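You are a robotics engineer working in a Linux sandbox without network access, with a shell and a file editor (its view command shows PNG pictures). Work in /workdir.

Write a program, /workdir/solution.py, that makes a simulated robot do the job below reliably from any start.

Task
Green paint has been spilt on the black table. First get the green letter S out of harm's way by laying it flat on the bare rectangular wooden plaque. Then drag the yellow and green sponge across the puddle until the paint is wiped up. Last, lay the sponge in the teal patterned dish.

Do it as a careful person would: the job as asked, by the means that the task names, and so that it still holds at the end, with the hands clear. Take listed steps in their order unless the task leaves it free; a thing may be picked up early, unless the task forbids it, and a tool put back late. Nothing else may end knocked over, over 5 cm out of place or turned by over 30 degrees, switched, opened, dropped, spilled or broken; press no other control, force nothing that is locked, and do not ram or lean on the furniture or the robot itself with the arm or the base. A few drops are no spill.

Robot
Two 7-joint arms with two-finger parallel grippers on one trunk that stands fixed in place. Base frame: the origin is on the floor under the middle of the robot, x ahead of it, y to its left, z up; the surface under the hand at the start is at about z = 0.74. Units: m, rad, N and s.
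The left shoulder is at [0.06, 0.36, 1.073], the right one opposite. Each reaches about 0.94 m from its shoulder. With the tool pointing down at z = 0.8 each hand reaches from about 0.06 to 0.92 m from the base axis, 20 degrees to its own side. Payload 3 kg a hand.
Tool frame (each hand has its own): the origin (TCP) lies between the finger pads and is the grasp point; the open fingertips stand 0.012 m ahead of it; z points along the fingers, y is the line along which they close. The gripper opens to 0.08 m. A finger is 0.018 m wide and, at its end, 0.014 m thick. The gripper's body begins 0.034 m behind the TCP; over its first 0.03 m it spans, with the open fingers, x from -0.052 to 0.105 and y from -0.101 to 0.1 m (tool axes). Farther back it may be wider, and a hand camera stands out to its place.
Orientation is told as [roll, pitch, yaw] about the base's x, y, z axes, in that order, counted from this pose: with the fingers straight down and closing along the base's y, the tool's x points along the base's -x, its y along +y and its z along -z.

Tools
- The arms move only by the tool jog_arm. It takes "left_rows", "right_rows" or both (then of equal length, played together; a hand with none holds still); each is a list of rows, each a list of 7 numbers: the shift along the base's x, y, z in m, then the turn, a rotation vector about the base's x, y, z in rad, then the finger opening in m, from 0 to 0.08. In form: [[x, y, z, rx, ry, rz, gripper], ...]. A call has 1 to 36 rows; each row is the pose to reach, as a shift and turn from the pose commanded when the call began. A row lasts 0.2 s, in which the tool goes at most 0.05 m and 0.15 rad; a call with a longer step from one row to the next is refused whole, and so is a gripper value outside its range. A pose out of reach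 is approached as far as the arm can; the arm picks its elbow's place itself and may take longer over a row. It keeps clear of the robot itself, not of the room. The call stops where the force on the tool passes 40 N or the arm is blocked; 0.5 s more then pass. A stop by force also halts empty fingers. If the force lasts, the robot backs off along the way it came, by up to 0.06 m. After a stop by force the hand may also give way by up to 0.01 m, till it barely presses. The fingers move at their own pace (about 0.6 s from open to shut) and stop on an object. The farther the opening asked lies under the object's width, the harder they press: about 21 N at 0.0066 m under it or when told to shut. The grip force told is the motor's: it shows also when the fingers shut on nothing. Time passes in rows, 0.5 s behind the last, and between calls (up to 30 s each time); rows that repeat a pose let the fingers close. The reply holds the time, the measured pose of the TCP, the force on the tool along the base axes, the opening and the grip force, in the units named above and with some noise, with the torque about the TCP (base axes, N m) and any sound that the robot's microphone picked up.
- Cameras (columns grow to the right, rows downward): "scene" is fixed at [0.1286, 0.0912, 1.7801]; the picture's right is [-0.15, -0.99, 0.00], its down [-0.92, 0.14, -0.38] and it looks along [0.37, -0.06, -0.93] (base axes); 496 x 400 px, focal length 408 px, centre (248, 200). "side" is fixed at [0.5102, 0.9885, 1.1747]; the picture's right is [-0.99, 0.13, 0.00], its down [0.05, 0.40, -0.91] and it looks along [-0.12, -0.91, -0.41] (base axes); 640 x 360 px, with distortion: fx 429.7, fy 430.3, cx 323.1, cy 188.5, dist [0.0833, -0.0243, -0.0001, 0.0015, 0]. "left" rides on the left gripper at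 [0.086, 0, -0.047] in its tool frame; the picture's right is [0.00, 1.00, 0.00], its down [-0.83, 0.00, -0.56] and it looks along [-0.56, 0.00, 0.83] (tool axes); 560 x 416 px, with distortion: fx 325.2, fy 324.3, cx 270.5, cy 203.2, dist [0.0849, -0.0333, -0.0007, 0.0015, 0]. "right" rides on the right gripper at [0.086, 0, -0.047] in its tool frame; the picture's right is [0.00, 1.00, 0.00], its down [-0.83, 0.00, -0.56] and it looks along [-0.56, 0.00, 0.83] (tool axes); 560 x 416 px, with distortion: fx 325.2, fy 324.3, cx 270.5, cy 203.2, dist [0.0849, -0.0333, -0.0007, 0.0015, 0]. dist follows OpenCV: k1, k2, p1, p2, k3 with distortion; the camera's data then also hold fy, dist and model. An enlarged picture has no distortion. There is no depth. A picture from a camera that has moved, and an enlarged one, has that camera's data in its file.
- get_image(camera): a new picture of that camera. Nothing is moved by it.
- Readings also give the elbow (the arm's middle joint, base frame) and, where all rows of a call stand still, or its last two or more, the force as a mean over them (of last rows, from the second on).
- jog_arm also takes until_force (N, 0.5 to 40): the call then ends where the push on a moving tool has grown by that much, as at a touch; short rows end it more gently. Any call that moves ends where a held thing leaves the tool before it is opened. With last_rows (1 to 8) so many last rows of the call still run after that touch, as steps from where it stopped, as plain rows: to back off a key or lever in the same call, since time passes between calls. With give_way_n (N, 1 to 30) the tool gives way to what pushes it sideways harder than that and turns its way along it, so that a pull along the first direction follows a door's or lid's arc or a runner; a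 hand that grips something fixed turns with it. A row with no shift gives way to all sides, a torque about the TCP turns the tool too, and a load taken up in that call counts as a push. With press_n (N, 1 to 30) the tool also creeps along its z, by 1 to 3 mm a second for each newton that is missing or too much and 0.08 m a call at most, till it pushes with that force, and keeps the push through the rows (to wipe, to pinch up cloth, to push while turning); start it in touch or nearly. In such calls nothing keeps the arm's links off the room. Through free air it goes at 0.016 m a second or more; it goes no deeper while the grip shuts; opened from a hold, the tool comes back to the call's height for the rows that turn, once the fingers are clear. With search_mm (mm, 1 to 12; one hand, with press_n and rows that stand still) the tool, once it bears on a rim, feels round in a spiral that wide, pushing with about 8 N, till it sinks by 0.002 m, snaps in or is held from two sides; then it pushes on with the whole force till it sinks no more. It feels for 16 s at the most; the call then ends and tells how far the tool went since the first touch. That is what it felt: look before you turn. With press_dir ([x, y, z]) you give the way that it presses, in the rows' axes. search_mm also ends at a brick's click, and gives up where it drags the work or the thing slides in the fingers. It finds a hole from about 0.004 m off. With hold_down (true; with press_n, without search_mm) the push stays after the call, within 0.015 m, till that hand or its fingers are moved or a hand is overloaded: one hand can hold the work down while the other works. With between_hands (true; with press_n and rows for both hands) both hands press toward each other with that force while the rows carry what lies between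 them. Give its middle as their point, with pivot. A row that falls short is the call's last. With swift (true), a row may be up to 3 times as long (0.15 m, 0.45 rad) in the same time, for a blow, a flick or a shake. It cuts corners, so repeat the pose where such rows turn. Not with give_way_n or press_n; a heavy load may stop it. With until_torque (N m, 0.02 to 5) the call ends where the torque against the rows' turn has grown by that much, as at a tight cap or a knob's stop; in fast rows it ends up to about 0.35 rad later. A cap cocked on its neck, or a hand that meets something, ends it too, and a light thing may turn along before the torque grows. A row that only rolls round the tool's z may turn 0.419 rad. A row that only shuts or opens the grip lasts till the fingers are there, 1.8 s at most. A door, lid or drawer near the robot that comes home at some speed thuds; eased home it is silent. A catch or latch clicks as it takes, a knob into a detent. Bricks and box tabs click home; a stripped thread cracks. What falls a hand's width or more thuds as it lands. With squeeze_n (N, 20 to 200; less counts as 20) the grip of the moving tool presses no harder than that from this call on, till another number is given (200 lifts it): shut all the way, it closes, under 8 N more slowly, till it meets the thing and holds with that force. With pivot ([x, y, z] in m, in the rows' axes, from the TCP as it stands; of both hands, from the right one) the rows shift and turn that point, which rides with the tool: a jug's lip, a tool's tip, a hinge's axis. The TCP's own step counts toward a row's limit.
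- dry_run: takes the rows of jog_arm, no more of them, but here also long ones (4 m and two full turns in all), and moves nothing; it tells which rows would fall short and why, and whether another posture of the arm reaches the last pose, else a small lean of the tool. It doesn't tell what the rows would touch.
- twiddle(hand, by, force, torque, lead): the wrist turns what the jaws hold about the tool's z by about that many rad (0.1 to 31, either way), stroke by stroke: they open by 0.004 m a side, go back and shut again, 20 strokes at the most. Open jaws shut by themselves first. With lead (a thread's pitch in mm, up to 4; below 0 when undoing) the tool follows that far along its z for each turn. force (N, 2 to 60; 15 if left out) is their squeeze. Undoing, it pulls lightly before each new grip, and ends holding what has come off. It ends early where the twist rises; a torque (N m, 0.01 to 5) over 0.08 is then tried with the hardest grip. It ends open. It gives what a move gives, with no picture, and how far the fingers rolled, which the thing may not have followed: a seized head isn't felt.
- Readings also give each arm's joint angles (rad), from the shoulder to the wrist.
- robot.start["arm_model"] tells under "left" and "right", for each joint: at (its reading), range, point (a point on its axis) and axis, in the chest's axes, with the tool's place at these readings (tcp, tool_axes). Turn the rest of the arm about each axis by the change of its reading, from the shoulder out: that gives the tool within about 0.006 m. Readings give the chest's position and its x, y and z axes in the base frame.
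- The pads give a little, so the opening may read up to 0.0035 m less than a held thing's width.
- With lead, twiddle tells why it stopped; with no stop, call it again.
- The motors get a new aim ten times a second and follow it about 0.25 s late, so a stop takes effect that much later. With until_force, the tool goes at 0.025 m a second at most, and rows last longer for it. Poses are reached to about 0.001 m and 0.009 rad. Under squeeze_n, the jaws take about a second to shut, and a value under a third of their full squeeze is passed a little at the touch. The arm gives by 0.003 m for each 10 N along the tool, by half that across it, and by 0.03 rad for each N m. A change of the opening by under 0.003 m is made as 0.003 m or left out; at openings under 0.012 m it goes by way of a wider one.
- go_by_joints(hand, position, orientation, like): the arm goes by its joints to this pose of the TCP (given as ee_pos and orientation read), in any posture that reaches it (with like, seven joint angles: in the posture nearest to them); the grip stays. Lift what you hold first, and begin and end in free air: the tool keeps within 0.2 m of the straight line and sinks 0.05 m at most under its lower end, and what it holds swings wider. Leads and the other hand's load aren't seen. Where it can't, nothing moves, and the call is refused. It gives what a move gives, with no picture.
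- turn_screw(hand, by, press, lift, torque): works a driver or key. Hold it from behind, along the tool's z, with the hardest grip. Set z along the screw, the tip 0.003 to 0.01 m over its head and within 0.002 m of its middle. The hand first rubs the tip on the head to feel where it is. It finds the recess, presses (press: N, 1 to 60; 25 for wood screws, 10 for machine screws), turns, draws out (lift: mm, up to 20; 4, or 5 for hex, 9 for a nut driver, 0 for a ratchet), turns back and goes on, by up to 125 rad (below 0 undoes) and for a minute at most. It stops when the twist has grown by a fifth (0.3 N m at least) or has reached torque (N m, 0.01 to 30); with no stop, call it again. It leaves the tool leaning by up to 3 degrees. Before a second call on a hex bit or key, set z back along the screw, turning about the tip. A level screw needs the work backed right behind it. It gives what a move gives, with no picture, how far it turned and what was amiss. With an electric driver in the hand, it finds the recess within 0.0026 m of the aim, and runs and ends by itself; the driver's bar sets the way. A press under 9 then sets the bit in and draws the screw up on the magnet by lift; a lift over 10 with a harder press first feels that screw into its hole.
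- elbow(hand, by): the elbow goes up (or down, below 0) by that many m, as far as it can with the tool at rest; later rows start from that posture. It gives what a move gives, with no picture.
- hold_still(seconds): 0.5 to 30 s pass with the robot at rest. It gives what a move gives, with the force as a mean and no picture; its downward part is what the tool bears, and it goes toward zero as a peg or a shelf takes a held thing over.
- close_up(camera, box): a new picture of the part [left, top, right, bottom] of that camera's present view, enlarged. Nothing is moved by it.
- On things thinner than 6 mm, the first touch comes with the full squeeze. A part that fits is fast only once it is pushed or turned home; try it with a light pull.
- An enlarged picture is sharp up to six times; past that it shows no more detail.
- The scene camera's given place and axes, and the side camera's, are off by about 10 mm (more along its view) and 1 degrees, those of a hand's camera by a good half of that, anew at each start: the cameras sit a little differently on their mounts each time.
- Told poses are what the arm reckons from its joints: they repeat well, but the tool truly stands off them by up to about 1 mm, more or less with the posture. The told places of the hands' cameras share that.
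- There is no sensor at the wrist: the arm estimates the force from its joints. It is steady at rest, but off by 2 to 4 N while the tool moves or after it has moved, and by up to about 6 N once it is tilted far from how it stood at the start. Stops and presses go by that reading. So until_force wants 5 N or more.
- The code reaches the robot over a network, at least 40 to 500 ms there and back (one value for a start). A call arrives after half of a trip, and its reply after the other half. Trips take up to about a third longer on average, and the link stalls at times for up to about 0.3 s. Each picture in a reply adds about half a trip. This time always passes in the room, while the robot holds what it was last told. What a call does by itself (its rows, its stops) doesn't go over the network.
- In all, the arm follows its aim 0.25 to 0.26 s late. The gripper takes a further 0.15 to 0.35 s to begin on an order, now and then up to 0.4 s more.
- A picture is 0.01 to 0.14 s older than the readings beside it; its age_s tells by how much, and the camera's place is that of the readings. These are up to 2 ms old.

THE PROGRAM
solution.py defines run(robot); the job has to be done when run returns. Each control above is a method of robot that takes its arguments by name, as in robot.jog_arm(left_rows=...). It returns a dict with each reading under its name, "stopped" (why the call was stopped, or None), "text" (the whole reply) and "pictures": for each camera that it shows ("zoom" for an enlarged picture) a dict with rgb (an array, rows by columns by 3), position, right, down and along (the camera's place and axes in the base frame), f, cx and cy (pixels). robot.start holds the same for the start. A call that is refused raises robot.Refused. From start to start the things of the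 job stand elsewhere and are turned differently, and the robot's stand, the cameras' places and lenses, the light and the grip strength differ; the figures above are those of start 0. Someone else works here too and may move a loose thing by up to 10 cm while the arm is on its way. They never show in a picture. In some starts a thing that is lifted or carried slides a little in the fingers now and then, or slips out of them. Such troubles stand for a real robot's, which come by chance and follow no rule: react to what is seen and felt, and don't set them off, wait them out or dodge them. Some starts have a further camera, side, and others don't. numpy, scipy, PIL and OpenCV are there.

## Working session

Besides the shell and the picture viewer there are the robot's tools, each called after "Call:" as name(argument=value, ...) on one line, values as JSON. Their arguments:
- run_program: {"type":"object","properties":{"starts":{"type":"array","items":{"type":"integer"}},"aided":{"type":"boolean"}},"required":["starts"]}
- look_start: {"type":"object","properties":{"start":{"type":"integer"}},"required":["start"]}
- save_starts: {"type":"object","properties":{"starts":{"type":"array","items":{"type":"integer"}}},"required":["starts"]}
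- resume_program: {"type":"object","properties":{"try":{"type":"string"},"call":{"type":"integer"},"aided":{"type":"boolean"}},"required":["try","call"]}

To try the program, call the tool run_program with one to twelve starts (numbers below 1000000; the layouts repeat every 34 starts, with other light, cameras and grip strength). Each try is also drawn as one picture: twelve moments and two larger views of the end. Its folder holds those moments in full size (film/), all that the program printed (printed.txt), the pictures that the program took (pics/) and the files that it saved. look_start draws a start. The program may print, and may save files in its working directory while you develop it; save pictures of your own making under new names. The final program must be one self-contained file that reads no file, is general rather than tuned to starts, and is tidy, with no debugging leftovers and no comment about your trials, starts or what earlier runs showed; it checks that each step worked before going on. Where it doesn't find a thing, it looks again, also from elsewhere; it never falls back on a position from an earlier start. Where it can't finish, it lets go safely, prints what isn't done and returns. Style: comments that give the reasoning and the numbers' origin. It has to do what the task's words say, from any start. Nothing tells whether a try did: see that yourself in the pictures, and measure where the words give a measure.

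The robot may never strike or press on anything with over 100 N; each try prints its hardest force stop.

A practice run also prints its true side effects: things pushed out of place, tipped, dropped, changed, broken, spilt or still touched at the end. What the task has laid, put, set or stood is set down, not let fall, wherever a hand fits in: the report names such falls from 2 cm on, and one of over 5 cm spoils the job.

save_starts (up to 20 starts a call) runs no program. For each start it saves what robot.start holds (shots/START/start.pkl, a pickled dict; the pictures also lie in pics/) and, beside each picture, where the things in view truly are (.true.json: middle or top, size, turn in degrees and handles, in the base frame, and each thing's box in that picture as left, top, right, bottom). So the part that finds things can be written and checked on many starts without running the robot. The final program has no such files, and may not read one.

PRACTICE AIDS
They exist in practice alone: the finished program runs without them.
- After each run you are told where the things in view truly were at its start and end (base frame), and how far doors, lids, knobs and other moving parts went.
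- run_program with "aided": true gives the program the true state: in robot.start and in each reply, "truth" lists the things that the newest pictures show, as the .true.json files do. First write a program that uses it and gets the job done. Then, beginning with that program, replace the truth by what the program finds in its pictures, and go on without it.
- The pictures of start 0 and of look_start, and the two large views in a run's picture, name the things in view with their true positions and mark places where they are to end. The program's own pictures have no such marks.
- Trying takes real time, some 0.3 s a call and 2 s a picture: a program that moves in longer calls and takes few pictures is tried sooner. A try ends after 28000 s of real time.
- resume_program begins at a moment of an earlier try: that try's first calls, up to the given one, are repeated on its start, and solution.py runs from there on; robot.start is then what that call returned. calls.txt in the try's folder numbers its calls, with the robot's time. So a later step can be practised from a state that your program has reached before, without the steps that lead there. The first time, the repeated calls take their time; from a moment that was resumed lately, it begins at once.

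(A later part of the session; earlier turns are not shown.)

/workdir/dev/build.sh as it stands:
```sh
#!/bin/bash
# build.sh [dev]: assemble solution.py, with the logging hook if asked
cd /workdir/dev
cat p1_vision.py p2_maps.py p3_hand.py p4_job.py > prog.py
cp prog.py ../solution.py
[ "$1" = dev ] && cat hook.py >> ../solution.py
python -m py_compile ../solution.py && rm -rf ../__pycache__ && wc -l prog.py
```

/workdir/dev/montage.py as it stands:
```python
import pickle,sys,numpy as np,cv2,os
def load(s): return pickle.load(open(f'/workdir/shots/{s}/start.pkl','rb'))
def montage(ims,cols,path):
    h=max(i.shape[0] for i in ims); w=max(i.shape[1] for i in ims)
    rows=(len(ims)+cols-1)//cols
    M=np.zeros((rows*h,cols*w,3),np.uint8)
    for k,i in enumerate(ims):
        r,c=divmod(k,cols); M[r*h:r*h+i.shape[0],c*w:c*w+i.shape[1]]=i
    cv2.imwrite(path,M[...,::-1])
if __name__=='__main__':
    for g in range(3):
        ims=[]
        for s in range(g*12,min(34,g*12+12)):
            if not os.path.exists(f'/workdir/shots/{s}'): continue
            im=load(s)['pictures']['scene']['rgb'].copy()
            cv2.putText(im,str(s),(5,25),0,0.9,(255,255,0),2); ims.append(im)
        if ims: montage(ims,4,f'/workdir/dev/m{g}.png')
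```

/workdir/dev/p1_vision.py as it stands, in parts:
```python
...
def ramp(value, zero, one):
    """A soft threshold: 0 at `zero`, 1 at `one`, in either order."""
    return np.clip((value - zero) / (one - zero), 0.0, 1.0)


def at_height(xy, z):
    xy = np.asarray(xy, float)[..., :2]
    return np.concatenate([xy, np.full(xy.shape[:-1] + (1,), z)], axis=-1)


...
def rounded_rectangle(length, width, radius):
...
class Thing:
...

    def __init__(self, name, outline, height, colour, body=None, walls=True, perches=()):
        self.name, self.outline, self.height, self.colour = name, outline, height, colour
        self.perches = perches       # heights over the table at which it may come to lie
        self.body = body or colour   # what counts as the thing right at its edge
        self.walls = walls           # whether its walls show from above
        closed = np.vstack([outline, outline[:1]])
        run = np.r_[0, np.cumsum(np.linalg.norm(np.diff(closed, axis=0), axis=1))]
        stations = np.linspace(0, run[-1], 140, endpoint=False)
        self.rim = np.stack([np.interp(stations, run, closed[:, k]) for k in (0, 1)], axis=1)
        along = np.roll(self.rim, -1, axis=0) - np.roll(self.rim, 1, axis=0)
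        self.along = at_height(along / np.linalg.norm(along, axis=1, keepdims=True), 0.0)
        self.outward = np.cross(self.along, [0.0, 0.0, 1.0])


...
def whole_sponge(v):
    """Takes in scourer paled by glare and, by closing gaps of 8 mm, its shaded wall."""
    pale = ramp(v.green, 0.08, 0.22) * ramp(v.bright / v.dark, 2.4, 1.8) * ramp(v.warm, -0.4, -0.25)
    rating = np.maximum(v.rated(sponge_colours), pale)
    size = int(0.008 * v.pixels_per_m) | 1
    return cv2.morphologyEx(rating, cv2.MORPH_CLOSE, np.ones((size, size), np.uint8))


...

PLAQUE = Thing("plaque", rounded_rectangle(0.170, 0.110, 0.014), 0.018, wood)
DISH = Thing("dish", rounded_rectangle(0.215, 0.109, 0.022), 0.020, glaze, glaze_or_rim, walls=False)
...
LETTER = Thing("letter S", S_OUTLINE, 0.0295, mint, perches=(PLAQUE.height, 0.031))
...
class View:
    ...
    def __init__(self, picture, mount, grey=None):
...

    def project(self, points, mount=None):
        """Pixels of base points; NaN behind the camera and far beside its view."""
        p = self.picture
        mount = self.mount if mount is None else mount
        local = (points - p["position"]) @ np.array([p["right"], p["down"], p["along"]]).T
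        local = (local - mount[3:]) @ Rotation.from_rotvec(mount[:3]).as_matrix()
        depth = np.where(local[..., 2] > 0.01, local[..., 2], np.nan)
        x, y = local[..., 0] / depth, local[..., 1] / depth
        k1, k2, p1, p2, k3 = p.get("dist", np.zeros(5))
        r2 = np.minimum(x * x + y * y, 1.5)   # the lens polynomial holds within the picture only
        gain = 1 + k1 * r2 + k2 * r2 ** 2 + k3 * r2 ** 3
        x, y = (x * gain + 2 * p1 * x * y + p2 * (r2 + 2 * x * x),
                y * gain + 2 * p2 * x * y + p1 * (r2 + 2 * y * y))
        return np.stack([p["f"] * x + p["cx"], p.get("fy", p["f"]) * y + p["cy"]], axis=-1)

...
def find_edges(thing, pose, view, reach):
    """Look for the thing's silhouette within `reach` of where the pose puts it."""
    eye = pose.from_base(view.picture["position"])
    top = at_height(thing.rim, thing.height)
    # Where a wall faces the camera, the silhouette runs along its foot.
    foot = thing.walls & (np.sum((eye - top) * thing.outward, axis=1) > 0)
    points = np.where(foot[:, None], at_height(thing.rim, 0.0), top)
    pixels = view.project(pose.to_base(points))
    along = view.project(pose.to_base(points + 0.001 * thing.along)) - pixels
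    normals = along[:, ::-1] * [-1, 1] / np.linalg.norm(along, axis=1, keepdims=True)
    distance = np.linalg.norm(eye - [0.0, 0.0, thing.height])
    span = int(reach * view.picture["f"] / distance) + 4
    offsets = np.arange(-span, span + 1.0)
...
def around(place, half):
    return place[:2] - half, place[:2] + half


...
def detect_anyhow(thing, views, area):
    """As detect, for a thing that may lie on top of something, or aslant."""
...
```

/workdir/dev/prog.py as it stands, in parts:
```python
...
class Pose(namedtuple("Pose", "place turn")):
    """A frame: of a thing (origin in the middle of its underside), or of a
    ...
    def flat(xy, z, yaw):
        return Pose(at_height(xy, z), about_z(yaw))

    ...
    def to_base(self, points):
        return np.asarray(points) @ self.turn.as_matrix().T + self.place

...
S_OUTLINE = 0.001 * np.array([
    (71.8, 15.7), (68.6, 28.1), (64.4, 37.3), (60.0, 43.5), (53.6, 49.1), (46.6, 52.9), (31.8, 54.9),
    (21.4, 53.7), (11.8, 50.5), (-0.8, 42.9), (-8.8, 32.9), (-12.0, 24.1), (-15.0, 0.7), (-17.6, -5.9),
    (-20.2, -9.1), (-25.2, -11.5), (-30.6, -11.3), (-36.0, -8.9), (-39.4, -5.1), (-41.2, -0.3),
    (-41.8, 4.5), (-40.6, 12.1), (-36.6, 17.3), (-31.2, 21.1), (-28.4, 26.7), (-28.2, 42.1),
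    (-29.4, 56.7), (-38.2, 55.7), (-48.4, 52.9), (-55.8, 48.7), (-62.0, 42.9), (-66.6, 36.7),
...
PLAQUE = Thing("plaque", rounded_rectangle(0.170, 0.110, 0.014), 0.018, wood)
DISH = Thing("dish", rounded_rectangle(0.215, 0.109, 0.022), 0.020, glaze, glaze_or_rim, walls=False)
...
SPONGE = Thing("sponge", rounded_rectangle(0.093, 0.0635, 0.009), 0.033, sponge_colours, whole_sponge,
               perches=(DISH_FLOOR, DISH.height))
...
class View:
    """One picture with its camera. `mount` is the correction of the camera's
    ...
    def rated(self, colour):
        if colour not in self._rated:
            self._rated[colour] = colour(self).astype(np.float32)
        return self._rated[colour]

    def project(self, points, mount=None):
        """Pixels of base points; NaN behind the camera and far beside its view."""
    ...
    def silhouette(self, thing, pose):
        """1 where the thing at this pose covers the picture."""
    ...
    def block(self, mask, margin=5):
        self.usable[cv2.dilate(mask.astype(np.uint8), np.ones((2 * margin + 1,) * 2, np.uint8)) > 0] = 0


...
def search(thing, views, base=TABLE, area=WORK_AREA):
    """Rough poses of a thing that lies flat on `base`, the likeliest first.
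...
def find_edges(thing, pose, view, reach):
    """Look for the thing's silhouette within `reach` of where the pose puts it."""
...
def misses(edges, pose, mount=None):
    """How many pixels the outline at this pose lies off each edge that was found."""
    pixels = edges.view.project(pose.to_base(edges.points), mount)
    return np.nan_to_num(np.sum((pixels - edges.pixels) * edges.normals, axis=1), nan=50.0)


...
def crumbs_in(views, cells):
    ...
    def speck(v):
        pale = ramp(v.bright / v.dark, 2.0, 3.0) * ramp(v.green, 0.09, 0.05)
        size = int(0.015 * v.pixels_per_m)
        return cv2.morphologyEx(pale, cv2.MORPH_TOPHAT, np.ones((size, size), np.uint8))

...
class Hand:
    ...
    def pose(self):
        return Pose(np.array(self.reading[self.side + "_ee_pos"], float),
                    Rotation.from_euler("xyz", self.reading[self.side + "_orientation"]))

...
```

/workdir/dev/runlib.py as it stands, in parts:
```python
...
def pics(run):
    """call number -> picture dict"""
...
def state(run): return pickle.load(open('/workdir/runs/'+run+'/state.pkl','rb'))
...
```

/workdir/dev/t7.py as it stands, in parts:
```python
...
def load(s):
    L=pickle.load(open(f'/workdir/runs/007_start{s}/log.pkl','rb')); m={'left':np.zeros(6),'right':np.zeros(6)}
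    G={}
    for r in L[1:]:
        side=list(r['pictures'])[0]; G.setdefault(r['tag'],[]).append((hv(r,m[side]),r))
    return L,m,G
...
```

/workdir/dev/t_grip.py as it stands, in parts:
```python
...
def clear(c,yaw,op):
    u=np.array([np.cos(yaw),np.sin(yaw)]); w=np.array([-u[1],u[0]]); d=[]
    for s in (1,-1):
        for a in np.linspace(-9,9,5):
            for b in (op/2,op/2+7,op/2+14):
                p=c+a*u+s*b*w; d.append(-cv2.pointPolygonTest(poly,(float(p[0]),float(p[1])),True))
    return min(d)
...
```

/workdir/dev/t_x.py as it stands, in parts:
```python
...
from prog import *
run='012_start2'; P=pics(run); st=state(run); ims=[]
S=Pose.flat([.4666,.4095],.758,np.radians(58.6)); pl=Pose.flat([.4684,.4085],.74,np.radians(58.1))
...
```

```bash
cd /workdir/dev; cat > cases.py <<'EOF'
"""regression cases: every 'measure' in the logged runs with its pictures"""
from runlib import *
import os
def cases(runs=None):
    out=[]
    for d in sorted(glob.glob('/workdir/runs/*/state.pkl')):
        run=d.split('/')[-2]
        if runs and not any(run.startswith(r) for r in runs): continue
        last=[]; seen={}; S=None
        for l in open('/workdir/runs/%s/dev_log.txt'%run):
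            m=re.match(r'(\d+) picture (\w+)',l)
            if m: last.append(int(m.group(1))); continue
            m=re.search(r'measure \. (\w+) (letter S|plaque|dish|sponge) .*-> Fit\(P\((\S+) (\S+) (\S+) y(\S+) t(\S+)\) s(\S+) e(\S+)\)',l)
            if m:
                hand,name=m.group(1),m.group(2); x,y,z,yaw,t,s,e=map(float,m.groups()[2:])
                n=2 if seen.get(hand) else 3; seen[hand]=True
                out.append(dict(run=run,hand=hand,name=name,pose=(x,y,z,yaw),s=s,e=e,tilt=t,calls=last[-n:],S=S))
                if name=='letter S': S=(x,y,z,yaw)
    return out
_P={}
def views_of(c,prog):
    if c['run'] not in _P: _P.clear(); _P[c['run']]=(pics(c['run']),state(c['run']))
    P,st=_P[c['run']]
    vs=[prog.View(P[n],st[c['hand']]) for n in c['calls']]
    for v in vs:
        rows,cols=np.indices(v.usable.shape); p=v.picture
        v.usable[(rows>p['cy']+.28*p['f'])&(np.abs(cols-p['cx'])>(.04-.012)/.092*p['f'])]=0
        if c['name']=='plaque' and c['S']: v.block(v.silhouette(prog.LETTER,pose_of(c['S'],prog)),3)
    return vs
def pose_of(t,prog): return prog.Pose.flat(t[:2],t[2],np.radians(t[3]))
EOF
cat > t_pl.py <<'EOF'
from cases import *
import prog
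from prog import *
C=[c for c in cases(['011','012']) if c['name']=='plaque' and c['S'][2]<.75]
tops=[];feet=[]
for c in C:
    vs=views_of(c,prog); pose=pose_of(c['pose'],prog)
    for v in vs:
        e=find_edges(PLAQUE,pose,v,.005); m=misses(e,pose)
        # metres per pixel along normal
        idx=cKDTree(PLAQUE.rim).query(e.points[:,:2])[1]
        px=np.sum((v.project(pose.to_base(e.points+.001*PLAQUE.outward[idx]))-v.project(pose.to_base(e.points)))*e.normals,axis=1)
        real=e.points+(-m/px*.001)[:,None]*PLAQUE.outward[idx]
        tops+=list(real[e.points[:,2]>0]); feet+=list(real[e.points[:,2]==0])
im=np.zeros((700,1000,3),np.uint8)
for pts,col in ((PLAQUE.rim,(255,255,255)),(tops,(255,80,80)),(feet,(80,255,80))):
    for p in pts: cv2.circle(im,(int(abs(p[0])*10000),int(abs(p[1])*10000)),2,col,-1)
cv2.imwrite('a.png',im[...,::-1])
EOF
python t_pl.py
```

```text
(no output)
```

View /workdir/dev/a.png

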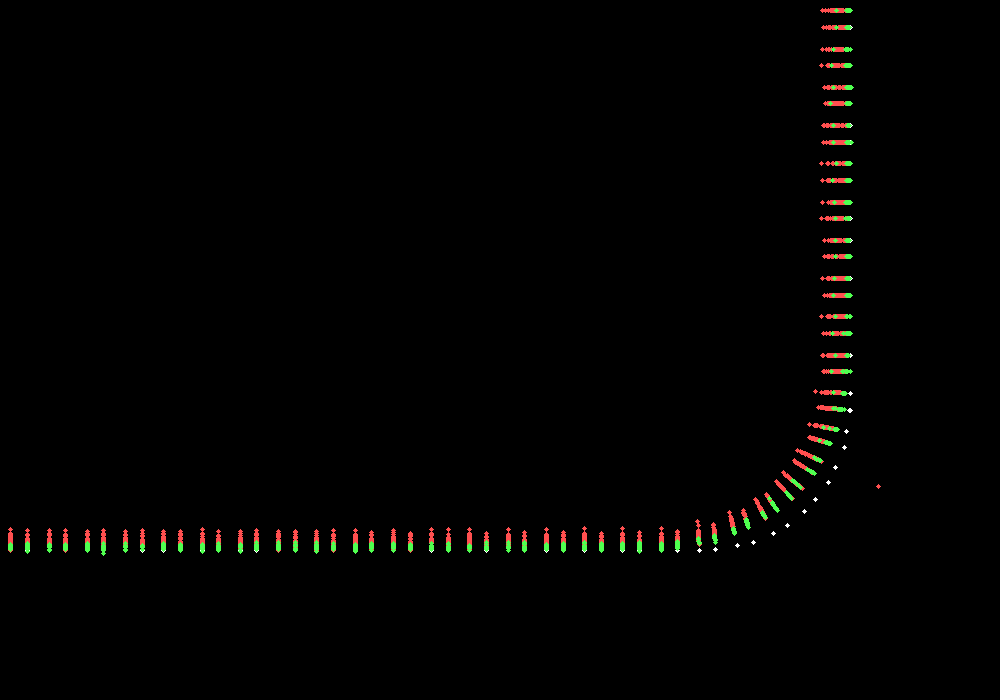

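```bash
cd /workdir/dev; cat > t_pl.py <<'EOF'
from cases import *
import prog
from prog import *
ims=[]
for thing,name,sel in ((SPONGE,'sponge',lambda c:c['pose'][2]<.742),(SPONGE,'sponge',lambda c:c['pose'][2]>.742 and c['tilt']==0),(DISH,'dish',lambda c:True)):
    C=[c for c in cases(['011','012']) if c['name']==name and sel(c)]
    C=[c for i,c in enumerate(C) if c['run']!='012_start2' or i%12==0]
    tops=[];feet=[]
    for c in C:
        vs=views_of(c,prog); pose=pose_of(c['pose'],prog)
        for v in vs:
            e=find_edges(thing,pose,v,.005); m=misses(e,pose)
            idx=cKDTree(thing.rim).query(e.points[:,:2])[1]
            px=np.sum((v.project(pose.to_base(e.points+.001*thing.outward[idx]))-v.project(pose.to_base(e.points)))*e.normals,axis=1)
            real=e.points+(-m/px*.001)[:,None]*thing.outward[idx]
            tops+=list(real[e.points[:,2]>0]); feet+=list(real[e.points[:,2]==0])
    im=np.zeros((400,600,3),np.uint8); k=5000 if thing is DISH else 10000
    for pts,col in ((tops,(255,80,80)),(feet,(80,255,80)),(thing.rim,(255,255,255))):
        for p in pts: cv2.circle(im,(int(abs(p[0])*k),int(abs(p[1])*k)),1,col,-1)
    ims.append(im)
montage(ims,2,'a.png')
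ims=[]
C=[c for c in cases(['011','012']) if c['name']=='sponge' and c['pose'][2]>.742]
seen=set()
for c in C:
    if c['run'] in seen: continue
    seen.add(c['run'])
    v=views_of(c,prog)[-1]; pose=pose_of(c['pose'],prog)
    x,y=v.project(pose.to_base([0,0,.016])).astype(int)
    crop=lambda a:cv2.resize(cv2.copyMakeBorder(a,100,100,100,100,0)[y:y+200,x:x+200],None,fx=1.2,fy=1.2)
    g=lambda a:np.repeat((np.clip(a,0,1)*255).astype(np.uint8)[...,None],3,2)
    ims+=[crop(v.picture['rgb']),crop(g(v.rated(sponge_colours))),crop(g(v.rated(whole_sponge)))]
montage(ims,6,'b.png')
EOF
python t_pl.py
```

```text
(no output)
```

View /workdir/dev/a.png

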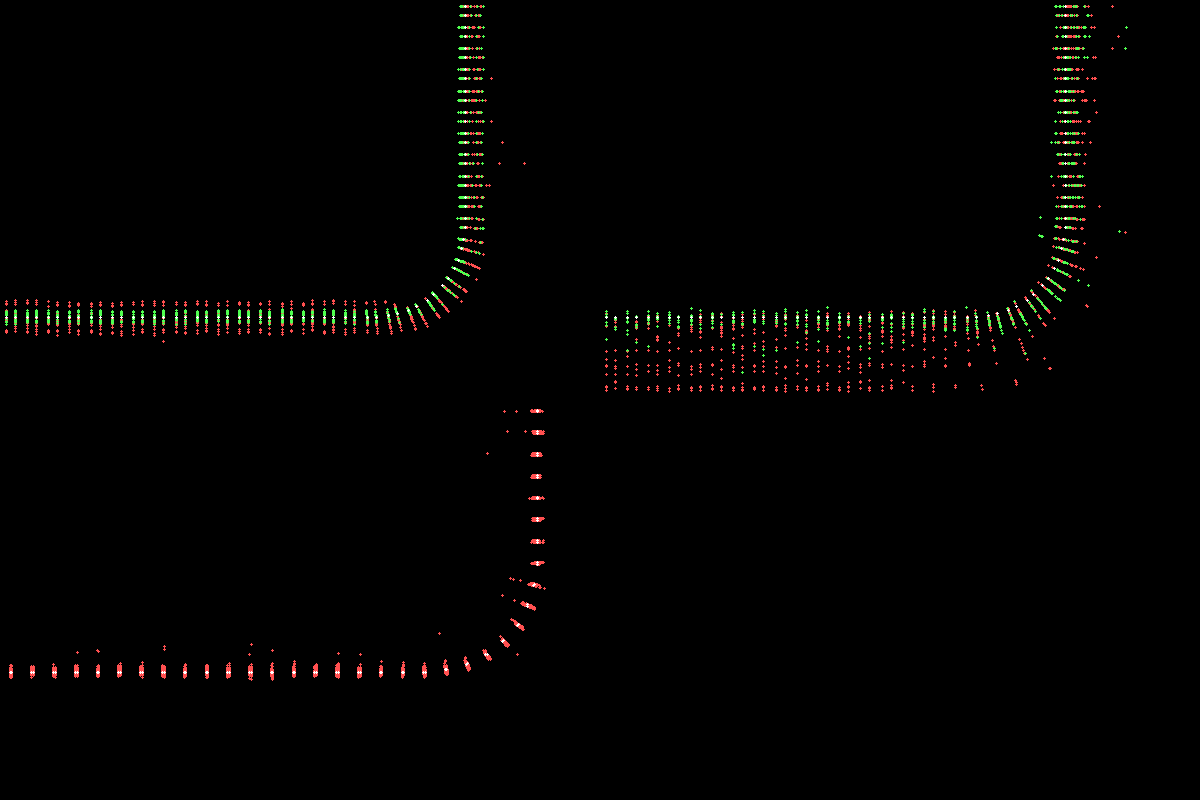

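View /workdir/dev/b.png

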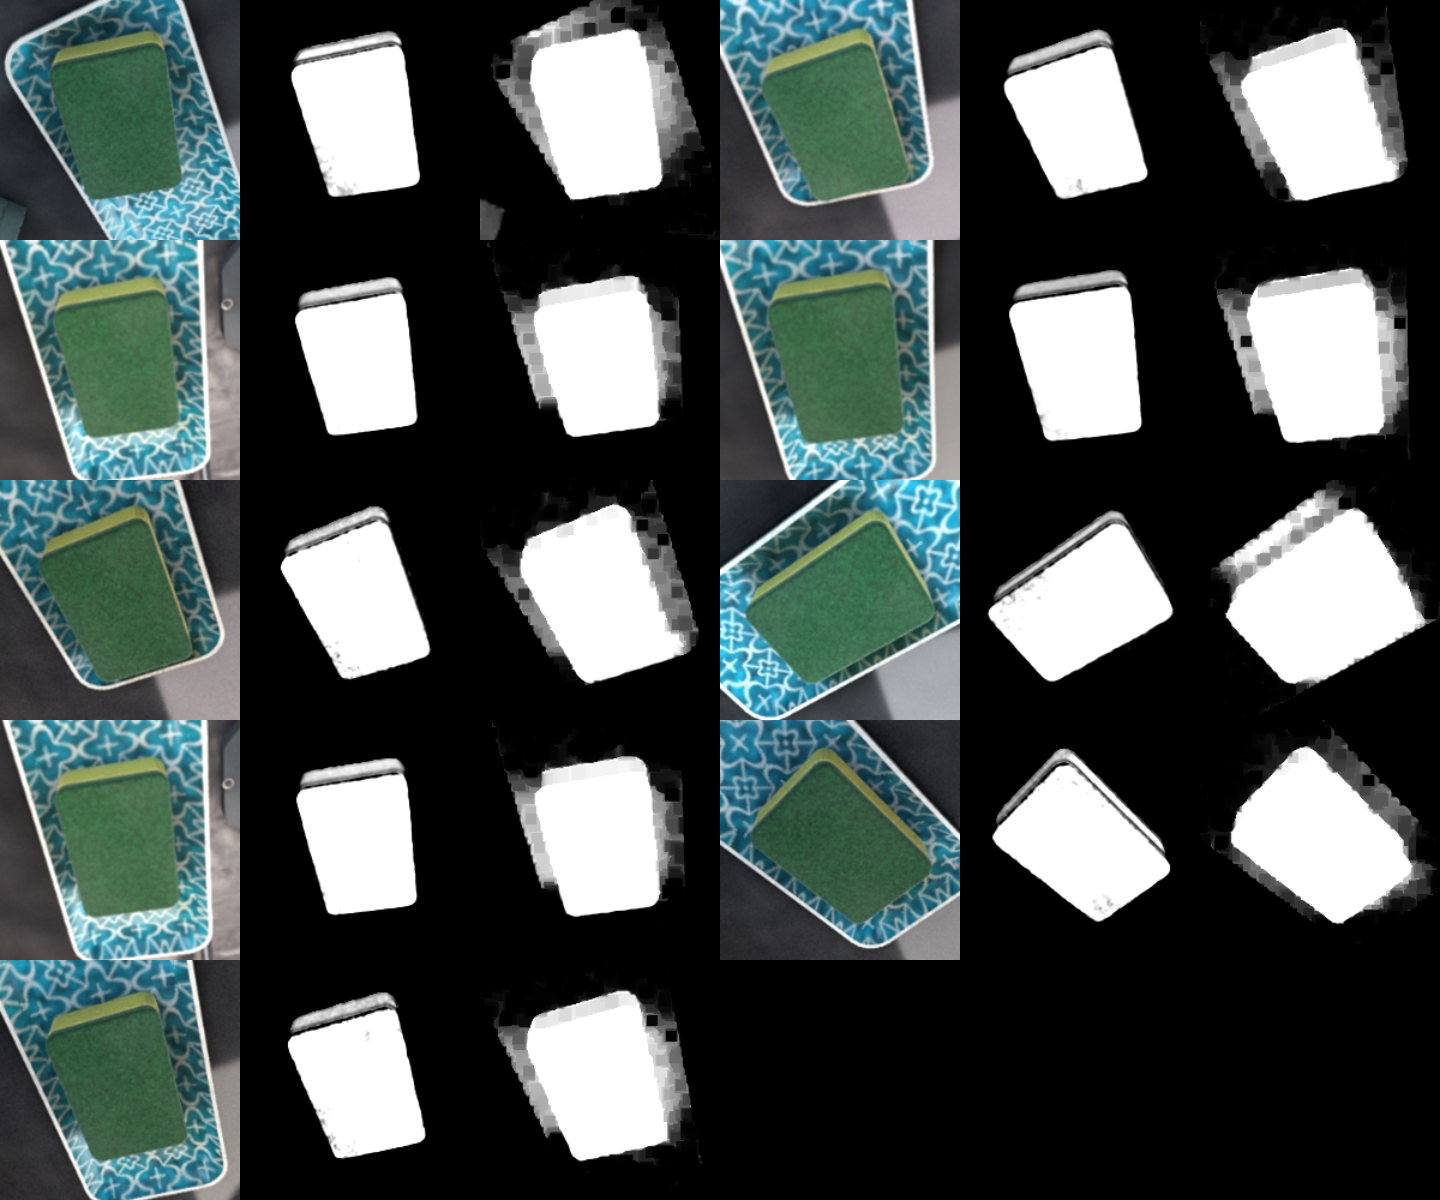

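```bash
cd /workdir/dev; python - <<'EOF'
import re
s=open('p1_vision.py').read()
s=s.replace('''    def __init__(self, name, outline, height, colour, body=None, walls=True, perches=()):
        self.name, self.outline, self.height, self.colour = name, outline, height, colour
''','''    def __init__(self, name, outline, height, colour, body=None, walls=True, bevel=0.0, perches=()):
        self.name, self.outline, self.height, self.colour = name, outline, height, colour
        self.bevel = bevel           # how far its top edge is set in
''')
s=s.replace('''    """Takes in scourer paled by glare and, by closing gaps of 8 mm, its shaded wall."""
    pale = ramp(v.green, 0.08, 0.22) * ramp(v.bright / v.dark, 2.4, 1.8) * ramp(v.warm, -0.4, -0.25)
    rating = np.maximum(v.rated(sponge_colours), pale)
    size = int(0.008 * v.pixels_per_m) | 1
    return cv2.morphologyEx(rating, cv2.MORPH_CLOSE, np.ones((size, size), np.uint8))
''','''    """Takes in its shaded wall, by closing gaps, and scourer paled by glare, except
    by the dish, whose walls have that colour where they mirror the sponge."""
    pale = ramp(v.green, 0.08, 0.22) * ramp(v.bright / v.dark, 2.4, 1.8) * ramp(v.warm, -0.4, -0.25)
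    rating = np.maximum(v.rated(sponge_colours), pale * (1 - cv2.dilate(v.rated(glaze), v.square(0.06))))
    return cv2.morphologyEx(rating, cv2.MORPH_CLOSE, v.square(0.008))
''')
s=s.replace('''    def project(self, points, mount=None):''','''    def square(self, side):
        """A square of pixels that spans about so much of the table."""
        return np.ones((int(side * self.pixels_per_m) | 1,) * 2, np.uint8)

    def project(self, points, mount=None):''')
s=s.replace('rounded_rectangle(0.170, 0.110, 0.014), 0.018, wood)','rounded_rectangle(0.169, 0.1095, 0.018), 0.018, wood, bevel=0.0012)')
s=s.replace("    top = at_height(thing.rim, thing.height)\n","    top = at_height(thing.rim, thing.height) - thing.bevel * thing.outward\n")
open('p1_vision.py','w').write(s)
s=open('p2_maps.py').read()
s=s.replace('''        size = int(0.015 * v.pixels_per_m)
        return cv2.morphologyEx(pale, cv2.MORPH_TOPHAT, np.ones((size, size), np.uint8))''','''        return cv2.morphologyEx(pale, cv2.MORPH_TOPHAT, v.square(0.015))''')
open('p2_maps.py','w').write(s)
EOF
./build.sh dev
cat > t_reg.py <<'EOF'
from cases import *
import prog
from prog import *
T={t.name:t for t in (LETTER,PLAQUE,DISH,SPONGE)}
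from multiprocessing import Pool
def one(c):
    vs=views_of(c,prog); pose=pose_of(c['pose'],prog)
    f=detect_anyhow(T[c['name']],vs,around(pose.place,.14))
    return "%s %-8s z%.3f was s%.2f e%.2f now s%.2f e%.2f z%.4f tilt %.1f d%.4f"%(c['run'],c['name'],c['pose'][2],c['s'],c['e'],f.support,f.extent,f.pose.place[2],np.degrees(f.pose.tilt),np.linalg.norm(f.pose.place-pose.place))
C=[c for c in cases(sys.argv[2:]) if c['name'] in sys.argv[1].split(',')]
C=[c for i,c in enumerate(C) if c['run']!='012_start2' or c['name']!='sponge' or i%8==0]
cv2.setNumThreads(1)
with Pool(4) as p: print("\n".join(p.map(one,C)))
EOF
nproc; python t_reg.py plaque 011 012;  python t_reg.py sponge 011 012
```

```text
1108 prog.py
2
011_start1 plaque   z0.740 was s0.79 e1.57 now s1.00 e2.00 z0.7400 tilt 0.0 d0.0004
011_start1 plaque   z0.740 was s0.69 e0.56 now s1.00 e0.76 z0.7400 tilt 0.0 d0.0003
011_start1 plaque   z0.740 was s0.72 e0.58 now s1.00 e0.74 z0.7400 tilt 0.0 d0.0006
011_start20 plaque   z0.740 was s0.83 e1.66 now s1.00 e2.00 z0.7400 tilt 0.0 d0.0003
011_start20 plaque   z0.740 was s0.77 e0.59 now s0.99 e0.64 z0.7400 tilt 0.0 d0.0006
011_start20 plaque   z0.740 was s0.78 e0.59 now s0.99 e0.66 z0.7400 tilt 0.0 d0.0005
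011_start5 plaque   z0.740 was s0.84 e1.68 now s1.00 e2.00 z0.7400 tilt 0.0 d0.0002
011_start5 plaque   z0.740 was s0.80 e0.64 now s0.99 e0.66 z0.7400 tilt 0.0 d0.0005
011_start5 plaque   z0.740 was s0.80 e0.64 now s0.99 e0.66 z0.7400 tilt 0.0 d0.0005
011_start6 plaque   z0.740 was s0.85 e1.69 now s0.99 e1.98 z0.7400 tilt 0.0 d0.0002
011_start6 plaque   z0.740 was s0.76 e0.64 now s0.98 e0.80 z0.7400 tilt 0.0 d0.0006
011_start6 plaque   z0.740 was s0.77 e0.62 now s0.98 e0.79 z0.7400 tilt 0.0 d0.0005
012_start10 plaque   z0.740 was s0.83 e1.66 now s1.00 e2.00 z0.7400 tilt 0.0 d0.0003
012_start10 plaque   z0.740 was s0.79 e0.55 now s1.00 e0.68 z0.7400 tilt 0.0 d0.0009
012_start10 plaque   z0.740 was s0.77 e0.54 now s1.00 e0.69 z0.7400 tilt 0.0 d0.0009
012_start2 plaque   z0.740 was s0.77 e1.54 now s1.00 e2.00 z0.7400 tilt 0.0 d0.0005
012_start2 plaque   z0.740 was s0.55 e0.44 now s0.99 e0.75 z0.7400 tilt 0.0 d0.0009
012_start2 plaque   z0.740 was s0.58 e0.46 now s0.99 e0.74 z0.7400 tilt 0.0 d0.0010
012_start2 plaque   z0.740 was s0.66 e0.54 now s0.99 e0.77 z0.7400 tilt 0.0 d0.0008
012_start2 plaque   z0.740 was s0.58 e0.45 now s0.99 e0.74 z0.7400 tilt 0.0 d0.0010
012_start2 plaque   z0.740 was s0.60 e0.48 now s1.00 e0.75 z0.7400 tilt 0.0 d0.0010
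012_start29 plaque   z0.740 was s0.84 e1.68 now s0.93 e1.86 z0.7400 tilt 0.0 d0.0005
012_start5 plaque   z0.740 was s0.78 e1.56 now s0.96 e1.92 z0.7400 tilt 0.0 d0.0003
012_start5 plaque   z0.740 was s0.85 e0.71 now s0.97 e0.71 z0.7400 tilt 0.0 d0.0005
012_start5 plaque   z0.740 was s0.85 e0.71 now s0.97 e0.69 z0.7400 tilt 0.0 d0.0006
012_start8 plaque   z0.740 was s0.88 e1.76 now s1.00 e1.99 z0.7400 tilt 0.0 d0.0002
012_start8 plaque   z0.740 was s0.80 e0.64 now s0.99 e0.73 z0.7400 tilt 0.0 d0.0003
012_start8 plaque   z0.740 was s0.82 e0.68 now s0.99 e0.75 z0.7400 tilt 0.0 d0.0003
012_start9 plaque   z0.740 was s0.88 e1.76 now s1.00 e1.99 z0.7400 tilt 0.0 d0.0002
012_start9 plaque   z0.740 was s0.85 e1.71 now s0.97 e1.94 z0.7400 tilt 0.0 d0.0003
012_start9 plaque   z0.740 was s0.86 e1.72 now s0.99 e1.99 z0.7400 tilt 0.0 d0.0002
012_start9 plaque   z0.740 was s0.84 e0.70 now s0.98 e0.70 z0.7400 tilt 0.0 d0.0005
012_start9 plaque   z0.740 was s0.83 e0.72 now s0.98 e0.73 z0.7400 tilt 0.0 d0.0005
011_start1 sponge   z0.740 was s0.94 e1.87 now s0.97 e1.94 z0.7400 tilt 0.0 d0.0001
011_start1 sponge   z0.750 was s0.76 e1.53 now s0.91 e1.82 z0.7450 tilt 0.0 d0.0052
011_start1 sponge   z0.750 was s0.82 e1.64 now s0.92 e1.84 z0.7450 tilt 0.0 d0.0055
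011_start20 sponge   z0.740 was s0.93 e1.86 now s0.95 e1.89 z0.7400 tilt 0.0 d0.0001
011_start20 sponge   z0.750 was s0.86 e1.72 now s0.93 e1.85 z0.7450 tilt 0.0 d0.0053
011_start5 sponge   z0.740 was s0.99 e1.98 now s0.99 e1.98 z0.7400 tilt 0.0 d0.0000
011_start5 sponge   z0.745 was s0.75 e1.51 now s0.94 e1.89 z0.7450 tilt 0.0 d0.0002
011_start6 sponge   z0.740 was s0.99 e1.99 now s1.00 e1.99 z0.7400 tilt 0.0 d0.0001
011_start6 sponge   z0.745 was s0.70 e1.40 now s0.90 e1.80 z0.7450 tilt 0.0 d0.0002
012_start10 sponge   z0.740 was s0.90 e1.79 now s0.90 e1.79 z0.7400 tilt 0.0 d0.0001
012_start10 sponge   z0.750 was s0.85 e1.69 now s0.93 e1.85 z0.7450 tilt 0.0 d0.0050
012_start2 sponge   z0.745 was s0.60 e1.19 now s0.88 e1.76 z0.7450 tilt 0.0 d0.0007
012_start2 sponge   z0.745 was s0.52 e1.04 now s0.88 e1.76 z0.7450 tilt 0.0 d0.0003
012_start2 sponge   z0.745 was s0.47 e0.95 now s0.88 e1.75 z0.7450 tilt 0.0 d0.0006
012_start2 sponge   z0.745 was s0.53 e1.05 now s0.86 e1.73 z0.7450 tilt 0.0 d0.0003
012_start5 sponge   z0.740 was s1.00 e2.00 now s1.00 e2.00 z0.7400 tilt 0.0 d0.0000
012_start5 sponge   z0.745 was s0.70 e1.41 now s0.94 e1.87 z0.7450 tilt 0.0 d0.0003
012_start8 sponge   z0.740 was s0.94 e1.87 now s0.94 e1.87 z0.7400 tilt 0.0 d0.0000
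012_start8 sponge   z0.745 was s0.84 e1.68 now s1.00 e1.99 z0.7450 tilt 0.0 d0.0005
012_start9 sponge   z0.740 was s0.99 e1.99 now s0.99 e1.99 z0.7400 tilt 0.0 d0.0000
012_start9 sponge   z0.745 was s0.62 e1.24 now s0.93 e1.86 z0.7450 tilt 0.0 d0.0004
```

```bash
cd /workdir/dev; python - <<'EOF'
import pickle,numpy as np,json,glob
np.set_printoptions(precision=4,suppress=True)
s=pickle.load(open('/workdir/shots/0/start.pkl','rb'))
m=s['arm_model']['left']
for k,v in m.items(): print(k,np.array(v))
print([k for k in s])
for n in range(34):
    s=pickle.load(open('/workdir/shots/%d/start.pkl'%n,'rb'))
    f=glob.glob('/workdir/shots/%d/pics/*scene*.true.json'%n)[0]
    T=json.load(open(f))
    T=T if isinstance(T,list) else T.get('things',T)
    d={t['name']:t for t in T}
    if n==0: print(list(d))
    S=np.array(d['daisy letter']['centre']) if 'daisy letter' in d else None
    sh=np.array(s['arm_model']['left']['point'][0])
    print(n,S,d['daisy letter'].get('yaw'),'dist %.3f'%np.linalg.norm(S[:2]-sh[:2]), s['chest position'])
    if n==29:
        for t in T: print('    ',t['name'],t.get('centre'),t.get('top'),t.get('size'))
EOF
```

```text
at [ 0.0201  0.0098  0.0068  2.3171 -0.0007  0.8147  0.0272]
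range [[-2.8623  2.8623]
 [-1.7279  1.7279]
 [-2.8623  2.8623]
 [ 0.1047  3.0369]
 [-2.8623  2.8623]
 [-0.576   3.1241]
 [-3.6477  2.0769]]
point [[0.06   0.36   0.    ]
 [0.06   0.36   0.    ]
 [0.0631 0.3599 0.316 ]
 [0.1455 0.3577 0.3152]
 [0.4814 0.3486 0.1118]
 [0.4814 0.3486 0.1118]
 [0.5694 0.3463 0.0048]]
axis [[ 0.      0.     -1.    ]
 [ 0.0201  0.9998  0.    ]
 [-0.0097  0.0002 -1.    ]
 [ 0.027   0.9996 -0.0001]
 [-0.7273  0.0197  0.686 ]
 [ 0.0275  0.9996  0.0005]
 [-0.0001 -0.0004  1.    ]]
slides [False False False False False False False]
tcp [ 0.5694  0.3463 -0.0952]
tool_axes [[-1.      0.0003 -0.0001]
 [ 0.0003  1.      0.0004]
 [ 0.0001  0.0004 -1.    ]]
['stopped', 'text', 't', 'left_ee_pos', 'left_orientation', 'left_wrist_force', 'left_ft_torque', 'left_gripper_width', 'left_gripper_force', 'left_joint angles', 'left_elbow', 'right_ee_pos', 'right_orientation', 'right_wrist_force', 'right_ft_torque', 'right_gripper_width', 'right_gripper_force', 'right_joint angles', 'right_elbow', 'chest position', 'chest axes', 'pictures', 'arm_model']
['daisy letter', 'bare plaque', 'sponge', 'patterned dish', 'flowered mug', 'mosaic letter', 'filler crumb', 'stencilled serif letter', 'stencilled tee letter', 'tub lid', 'filler tub', 'painted crate', 'jar lid']
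0 [0.688 0.074 0.758] -90.0 dist 0.690 [-0.0001, 0.0001, 1.0732]
1 [0.688 0.024 0.758] -90.0 dist 0.712 [0.0, -0.0001, 1.0728]
2 [0.72  0.062 0.758] -83.0 dist 0.724 [0.0001, 0.0001, 1.073]
3 [0.638 0.024 0.758] -90.0 dist 0.669 [0.0002, -0.0001, 1.073]
4 [0.688 0.024 0.758] -90.0 dist 0.712 [0.0, -0.0002, 1.073]
5 [0.688 0.024 0.758] -90.0 dist 0.712 [0.0, -0.0001, 1.073]
6 [ 0.738 -0.026  0.758] -90.0 dist 0.780 [0.0, 0.0001, 1.0731]
7 [0.688 0.024 0.758] -90.0 dist 0.712 [0.0, -0.0, 1.0731]
8 [0.638 0.024 0.758] -90.0 dist 0.669 [-0.0, -0.0, 1.0729]
9 [0.563 0.017 0.758] -93.0 dist 0.609 [0.0002, 0.0, 1.0731]
10 [0.743 0.014 0.758] -89.0 dist 0.766 [0.0, -0.0, 1.073]
11 [0.677 0.054 0.758] -77.0 dist 0.689 [-0.0, -0.0001, 1.073]
12 [ 0.688 -0.026  0.758] -90.0 dist 0.737 [0.0002, -0.0, 1.073]
13 [0.644 0.042 0.758] -89.0 dist 0.665 [0.0001, -0.0001, 1.0731]
14 [0.688 0.024 0.758] -90.0 dist 0.712 [-0.0001, -0.0001, 1.0728]
15 [0.638 0.024 0.758] -90.0 dist 0.669 [0.0001, -0.0001, 1.073]
16 [0.722 0.005 0.758] 95.0 dist 0.751 [-0.0, 0.0, 1.073]
17 [0.64  0.014 0.758] -96.0 dist 0.675 [-0.0, -0.0001, 1.073]
18 [0.638 0.074 0.758] -90.0 dist 0.645 [0.0001, 0.0, 1.0728]
19 [0.638 0.074 0.758] -90.0 dist 0.645 [0.0, 0.0, 1.073]
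20 [0.688 0.024 0.758] -90.0 dist 0.712 [-0.0001, 0.0001, 1.0732]
21 [0.671 0.02  0.758] 91.0 dist 0.699 [-0.0, 0.0001, 1.0728]
22 [0.638 0.024 0.758] -90.0 dist 0.669 [0.0001, -0.0002, 1.0729]
23 [0.588 0.024 0.758] -90.0 dist 0.626 [-0.0001, -0.0001, 1.0729]
24 [0.688 0.074 0.758] -90.0 dist 0.690 [0.0002, -0.0, 1.0729]
25 [0.71  0.058 0.758] -83.0 dist 0.717 [0.0001, -0.0001, 1.0731]
26 [ 0.638 -0.026  0.758] -90.0 dist 0.695 [0.0001, -0.0001, 1.0731]
27 [ 0.688 -0.026  0.758] -90.0 dist 0.737 [-0.0001, 0.0, 1.0731]
28 [0.738 0.024 0.758] -90.0 dist 0.757 [0.0, -0.0001, 1.0731]
29 [0.738 0.024 0.758] -90.0 dist 0.757 [-0.0, 0.0001, 1.073]
     daisy letter [0.738, 0.024, 0.758] None [0.113, 0.145, 0.036]
     bare plaque [0.536, 0.393, 0.749] None [0.17, 0.11, 0.018]
     sponge [0.497, -0.146, 0.756] None None
     patterned dish None [0.556, -0.384, 0.745] [0.175, 0.069]
     patterned dish [0.556, -0.384, 0.75] None [0.215, 0.109, 0.02]
     filler crumb [0.569, 0.202, 0.741] None [0.011, 0.008, 0.003]
     stencilled serif letter [0.613, 0.156, 0.755] None [0.08, 0.153, 0.031]
     filler crumb [0.712, -0.082, 0.741] None [0.011, 0.008, 0.003]
     flowered mug [0.811, -0.145, 0.791] None [0.12, 0.081, 0.101]
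     mosaic letter [0.718, 0.322, 0.755] None [0.114, 0.15, 0.031]
     tub lid [0.804, 0.16, 0.789] None [0.115, 0.113, 0.009]
     stencilled tee letter [0.715, 0.449, 0.755] None [0.106, 0.15, 0.031]
     filler tub [0.804, 0.16, 0.765] None [0.102, 0.099, 0.05]
30 [ 0.688 -0.026  0.758] -90.0 dist 0.737 [-0.0001, 0.0, 1.073]
31 [0.657 0.015 0.758] -86.0 dist 0.690 [0.0001, -0.0, 1.0731]
32 [0.688 0.024 0.758] -90.0 dist 0.712 [0.0002, -0.0, 1.0729]
33 [0.638 0.024 0.758] -90.0 dist 0.669 [0.0, 0.0, 1.073]
```

```bash
cd /workdir/dev; cat > t_tow.py <<'EOF'
from prog import *
from matplotlib.path import Path
EOF
python - <<'EOF'
import sys; sys.path.insert(0,'/workdir/dev')
from prog import *
O=(S_OUTLINE*1000).astype(np.float32)
def clear(cx,cy,a,hx=8.5,hy=9):
    pts=[(x,y) for x in np.linspace(-hx,hx,7) for y in (-hy,hy)]+[(x,y) for y in np.linspace(-hy,hy,7) for x in (-hx,hx)]
    c,s=np.cos(a),np.sin(a)
    return min(-cv2.pointPolygonTest(O,(float(cx+c*x-s*y),float(cy+s*x+c*y)),True) for x,y in pts)
for sx in (-1,1):
    r=sorted(((clear(sx*x,y,np.radians(a)),sx*x,y,a) for x in range(18,34) for y in range(-14,15) for a in range(-30,31,5)),reverse=True)
    print([tuple(np.round(k,1)) for k in r[:6]])
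r=sorted(((min(clear(-x,y,np.radians(a)),clear(x,-y,np.radians(a))),-x,y,a) for x in range(18,34) for y in range(-14,15) for a in range(-30,31,5)),reverse=True)
print([tuple(map(float,np.round(k,1))) for k in r[:8]])
EOF
rm t_tow.py; python - <<'EOF'
import json,glob
for n in (29,23,9):
  for f in glob.glob('/workdir/shots/%d/pics/*.true.json'%n):
    T=json.load(open(f)); T=T if isinstance(T,list) else T.get('things',T)
    for t in T:
        if 'jar' in t['name'] or 'bottle' in t['name']: print(n,t['name'],t.get('centre'),t.get('size'))
EOF
```

```text
[(np.float64(2.7), np.float64(-27.0), np.float64(5.0), np.float64(-15.0)), (np.float64(2.5), np.float64(-27.0), np.float64(6.0), np.float64(-15.0)), (np.float64(2.4), np.float64(-27.0), np.float64(6.0), np.float64(-5.0)), (np.float64(2.4), np.float64(-27.0), np.float64(6.0), np.float64(-10.0)), (np.float64(2.4), np.float64(-27.0), np.float64(5.0), np.float64(-10.0)), (np.float64(2.3), np.float64(-28.0), np.float64(5.0), np.float64(-10.0))]
[(np.float64(3.1), np.float64(22.0), np.float64(-5.0), np.float64(-20.0)), (np.float64(3.0), np.float64(23.0), np.float64(-4.0), np.float64(-25.0)), (np.float64(2.9), np.float64(23.0), np.float64(-4.0), np.float64(-20.0)), (np.float64(2.9), np.float64(23.0), np.float64(-5.0), np.float64(-30.0)), (np.float64(2.8), np.float64(22.0), np.float64(-5.0), np.float64(-25.0)), (np.float64(2.8), np.float64(23.0), np.float64(-5.0), np.float64(-25.0))]
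[(0.8, -25.0, 5.0, -15.0), (0.6, -26.0, 4.0, -15.0), (0.6, -25.0, 4.0, -15.0), (0.5, -25.0, 5.0, -10.0), (0.4, -26.0, 5.0, -20.0), (0.4, -26.0, 4.0, -20.0), (0.4, -26.0, 4.0, -10.0), (0.3, -25.0, 6.0, -20.0)]
23 jar lid [0.778, 0.082, 0.805] [0.05, 0.05, 0.014]
23 bottle cap [0.895, 0.048, 0.934] [0.035, 0.032, 0.039]
23 jar lid [0.817, 0.334, 0.819] [0.068, 0.067, 0.014]
23 mint paint jar [0.778, 0.082, 0.775] [0.051, 0.05, 0.07]
23 jar lid [0.778, 0.082, 0.805] [0.05, 0.05, 0.014]
23 bottle cap [0.895, 0.048, 0.934] [0.035, 0.032, 0.039]
23 jar lid [0.817, 0.334, 0.819] [0.068, 0.067, 0.014]
23 mint paint jar [0.778, 0.082, 0.775] [0.051, 0.05, 0.07]
23 jar lid [0.778, 0.082, 0.805] [0.05, 0.05, 0.014]
23 bottle cap [0.895, 0.048, 0.934] [0.035, 0.032, 0.039]
23 jar lid [0.817, 0.334, 0.819] [0.068, 0.067, 0.014]
23 mint paint jar [0.778, 0.082, 0.775] [0.051, 0.05, 0.07]
23 jar lid [0.778, 0.082, 0.805] [0.05, 0.05, 0.014]
23 bottle cap [0.895, 0.048, 0.934] [0.035, 0.032, 0.039]
23 jar lid [0.817, 0.334, 0.819] [0.068, 0.067, 0.014]
23 mint paint jar [0.778, 0.082, 0.775] [0.051, 0.05, 0.07]
9 jar lid [0.778, 0.082, 0.805] [0.05, 0.05, 0.014]
9 mint paint jar [0.778, 0.082, 0.775] [0.051, 0.05, 0.07]
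9 jar lid [0.817, 0.334, 0.819] [0.068, 0.067, 0.014]
9 bottle cap [0.895, 0.048, 0.934] [0.035, 0.032, 0.039]
9 sage paint jar [0.817, 0.334, 0.782] [0.072, 0.071, 0.083]
9 jar lid [0.778, 0.082, 0.805] [0.05, 0.05, 0.014]
9 mint paint jar [0.778, 0.082, 0.775] [0.051, 0.05, 0.07]
9 jar lid [0.817, 0.334, 0.819] [0.068, 0.067, 0.014]
9 bottle cap [0.895, 0.048, 0.934] [0.035, 0.032, 0.039]
9 sage paint jar [0.817, 0.334, 0.782] [0.072, 0.071, 0.083]
9 jar lid [0.778, 0.082, 0.805] [0.05, 0.05, 0.014]
9 mint paint jar [0.778, 0.082, 0.775] [0.051, 0.05, 0.07]
9 jar lid [0.817, 0.334, 0.819] [0.068, 0.067, 0.014]
9 bottle cap [0.895, 0.048, 0.934] [0.035, 0.032, 0.039]
9 sage paint jar [0.817, 0.334, 0.782] [0.072, 0.071, 0.083]
9 jar lid [0.778, 0.082, 0.805] [0.05, 0.05, 0.014]
9 mint paint jar [0.778, 0.082, 0.775] [0.051, 0.05, 0.07]
9 jar lid [0.817, 0.334, 0.819] [0.068, 0.067, 0.014]
9 bottle cap [0.895, 0.048, 0.934] [0.035, 0.032, 0.039]
9 sage paint jar [0.817, 0.334, 0.782] [0.072, 0.071, 0.083]
```

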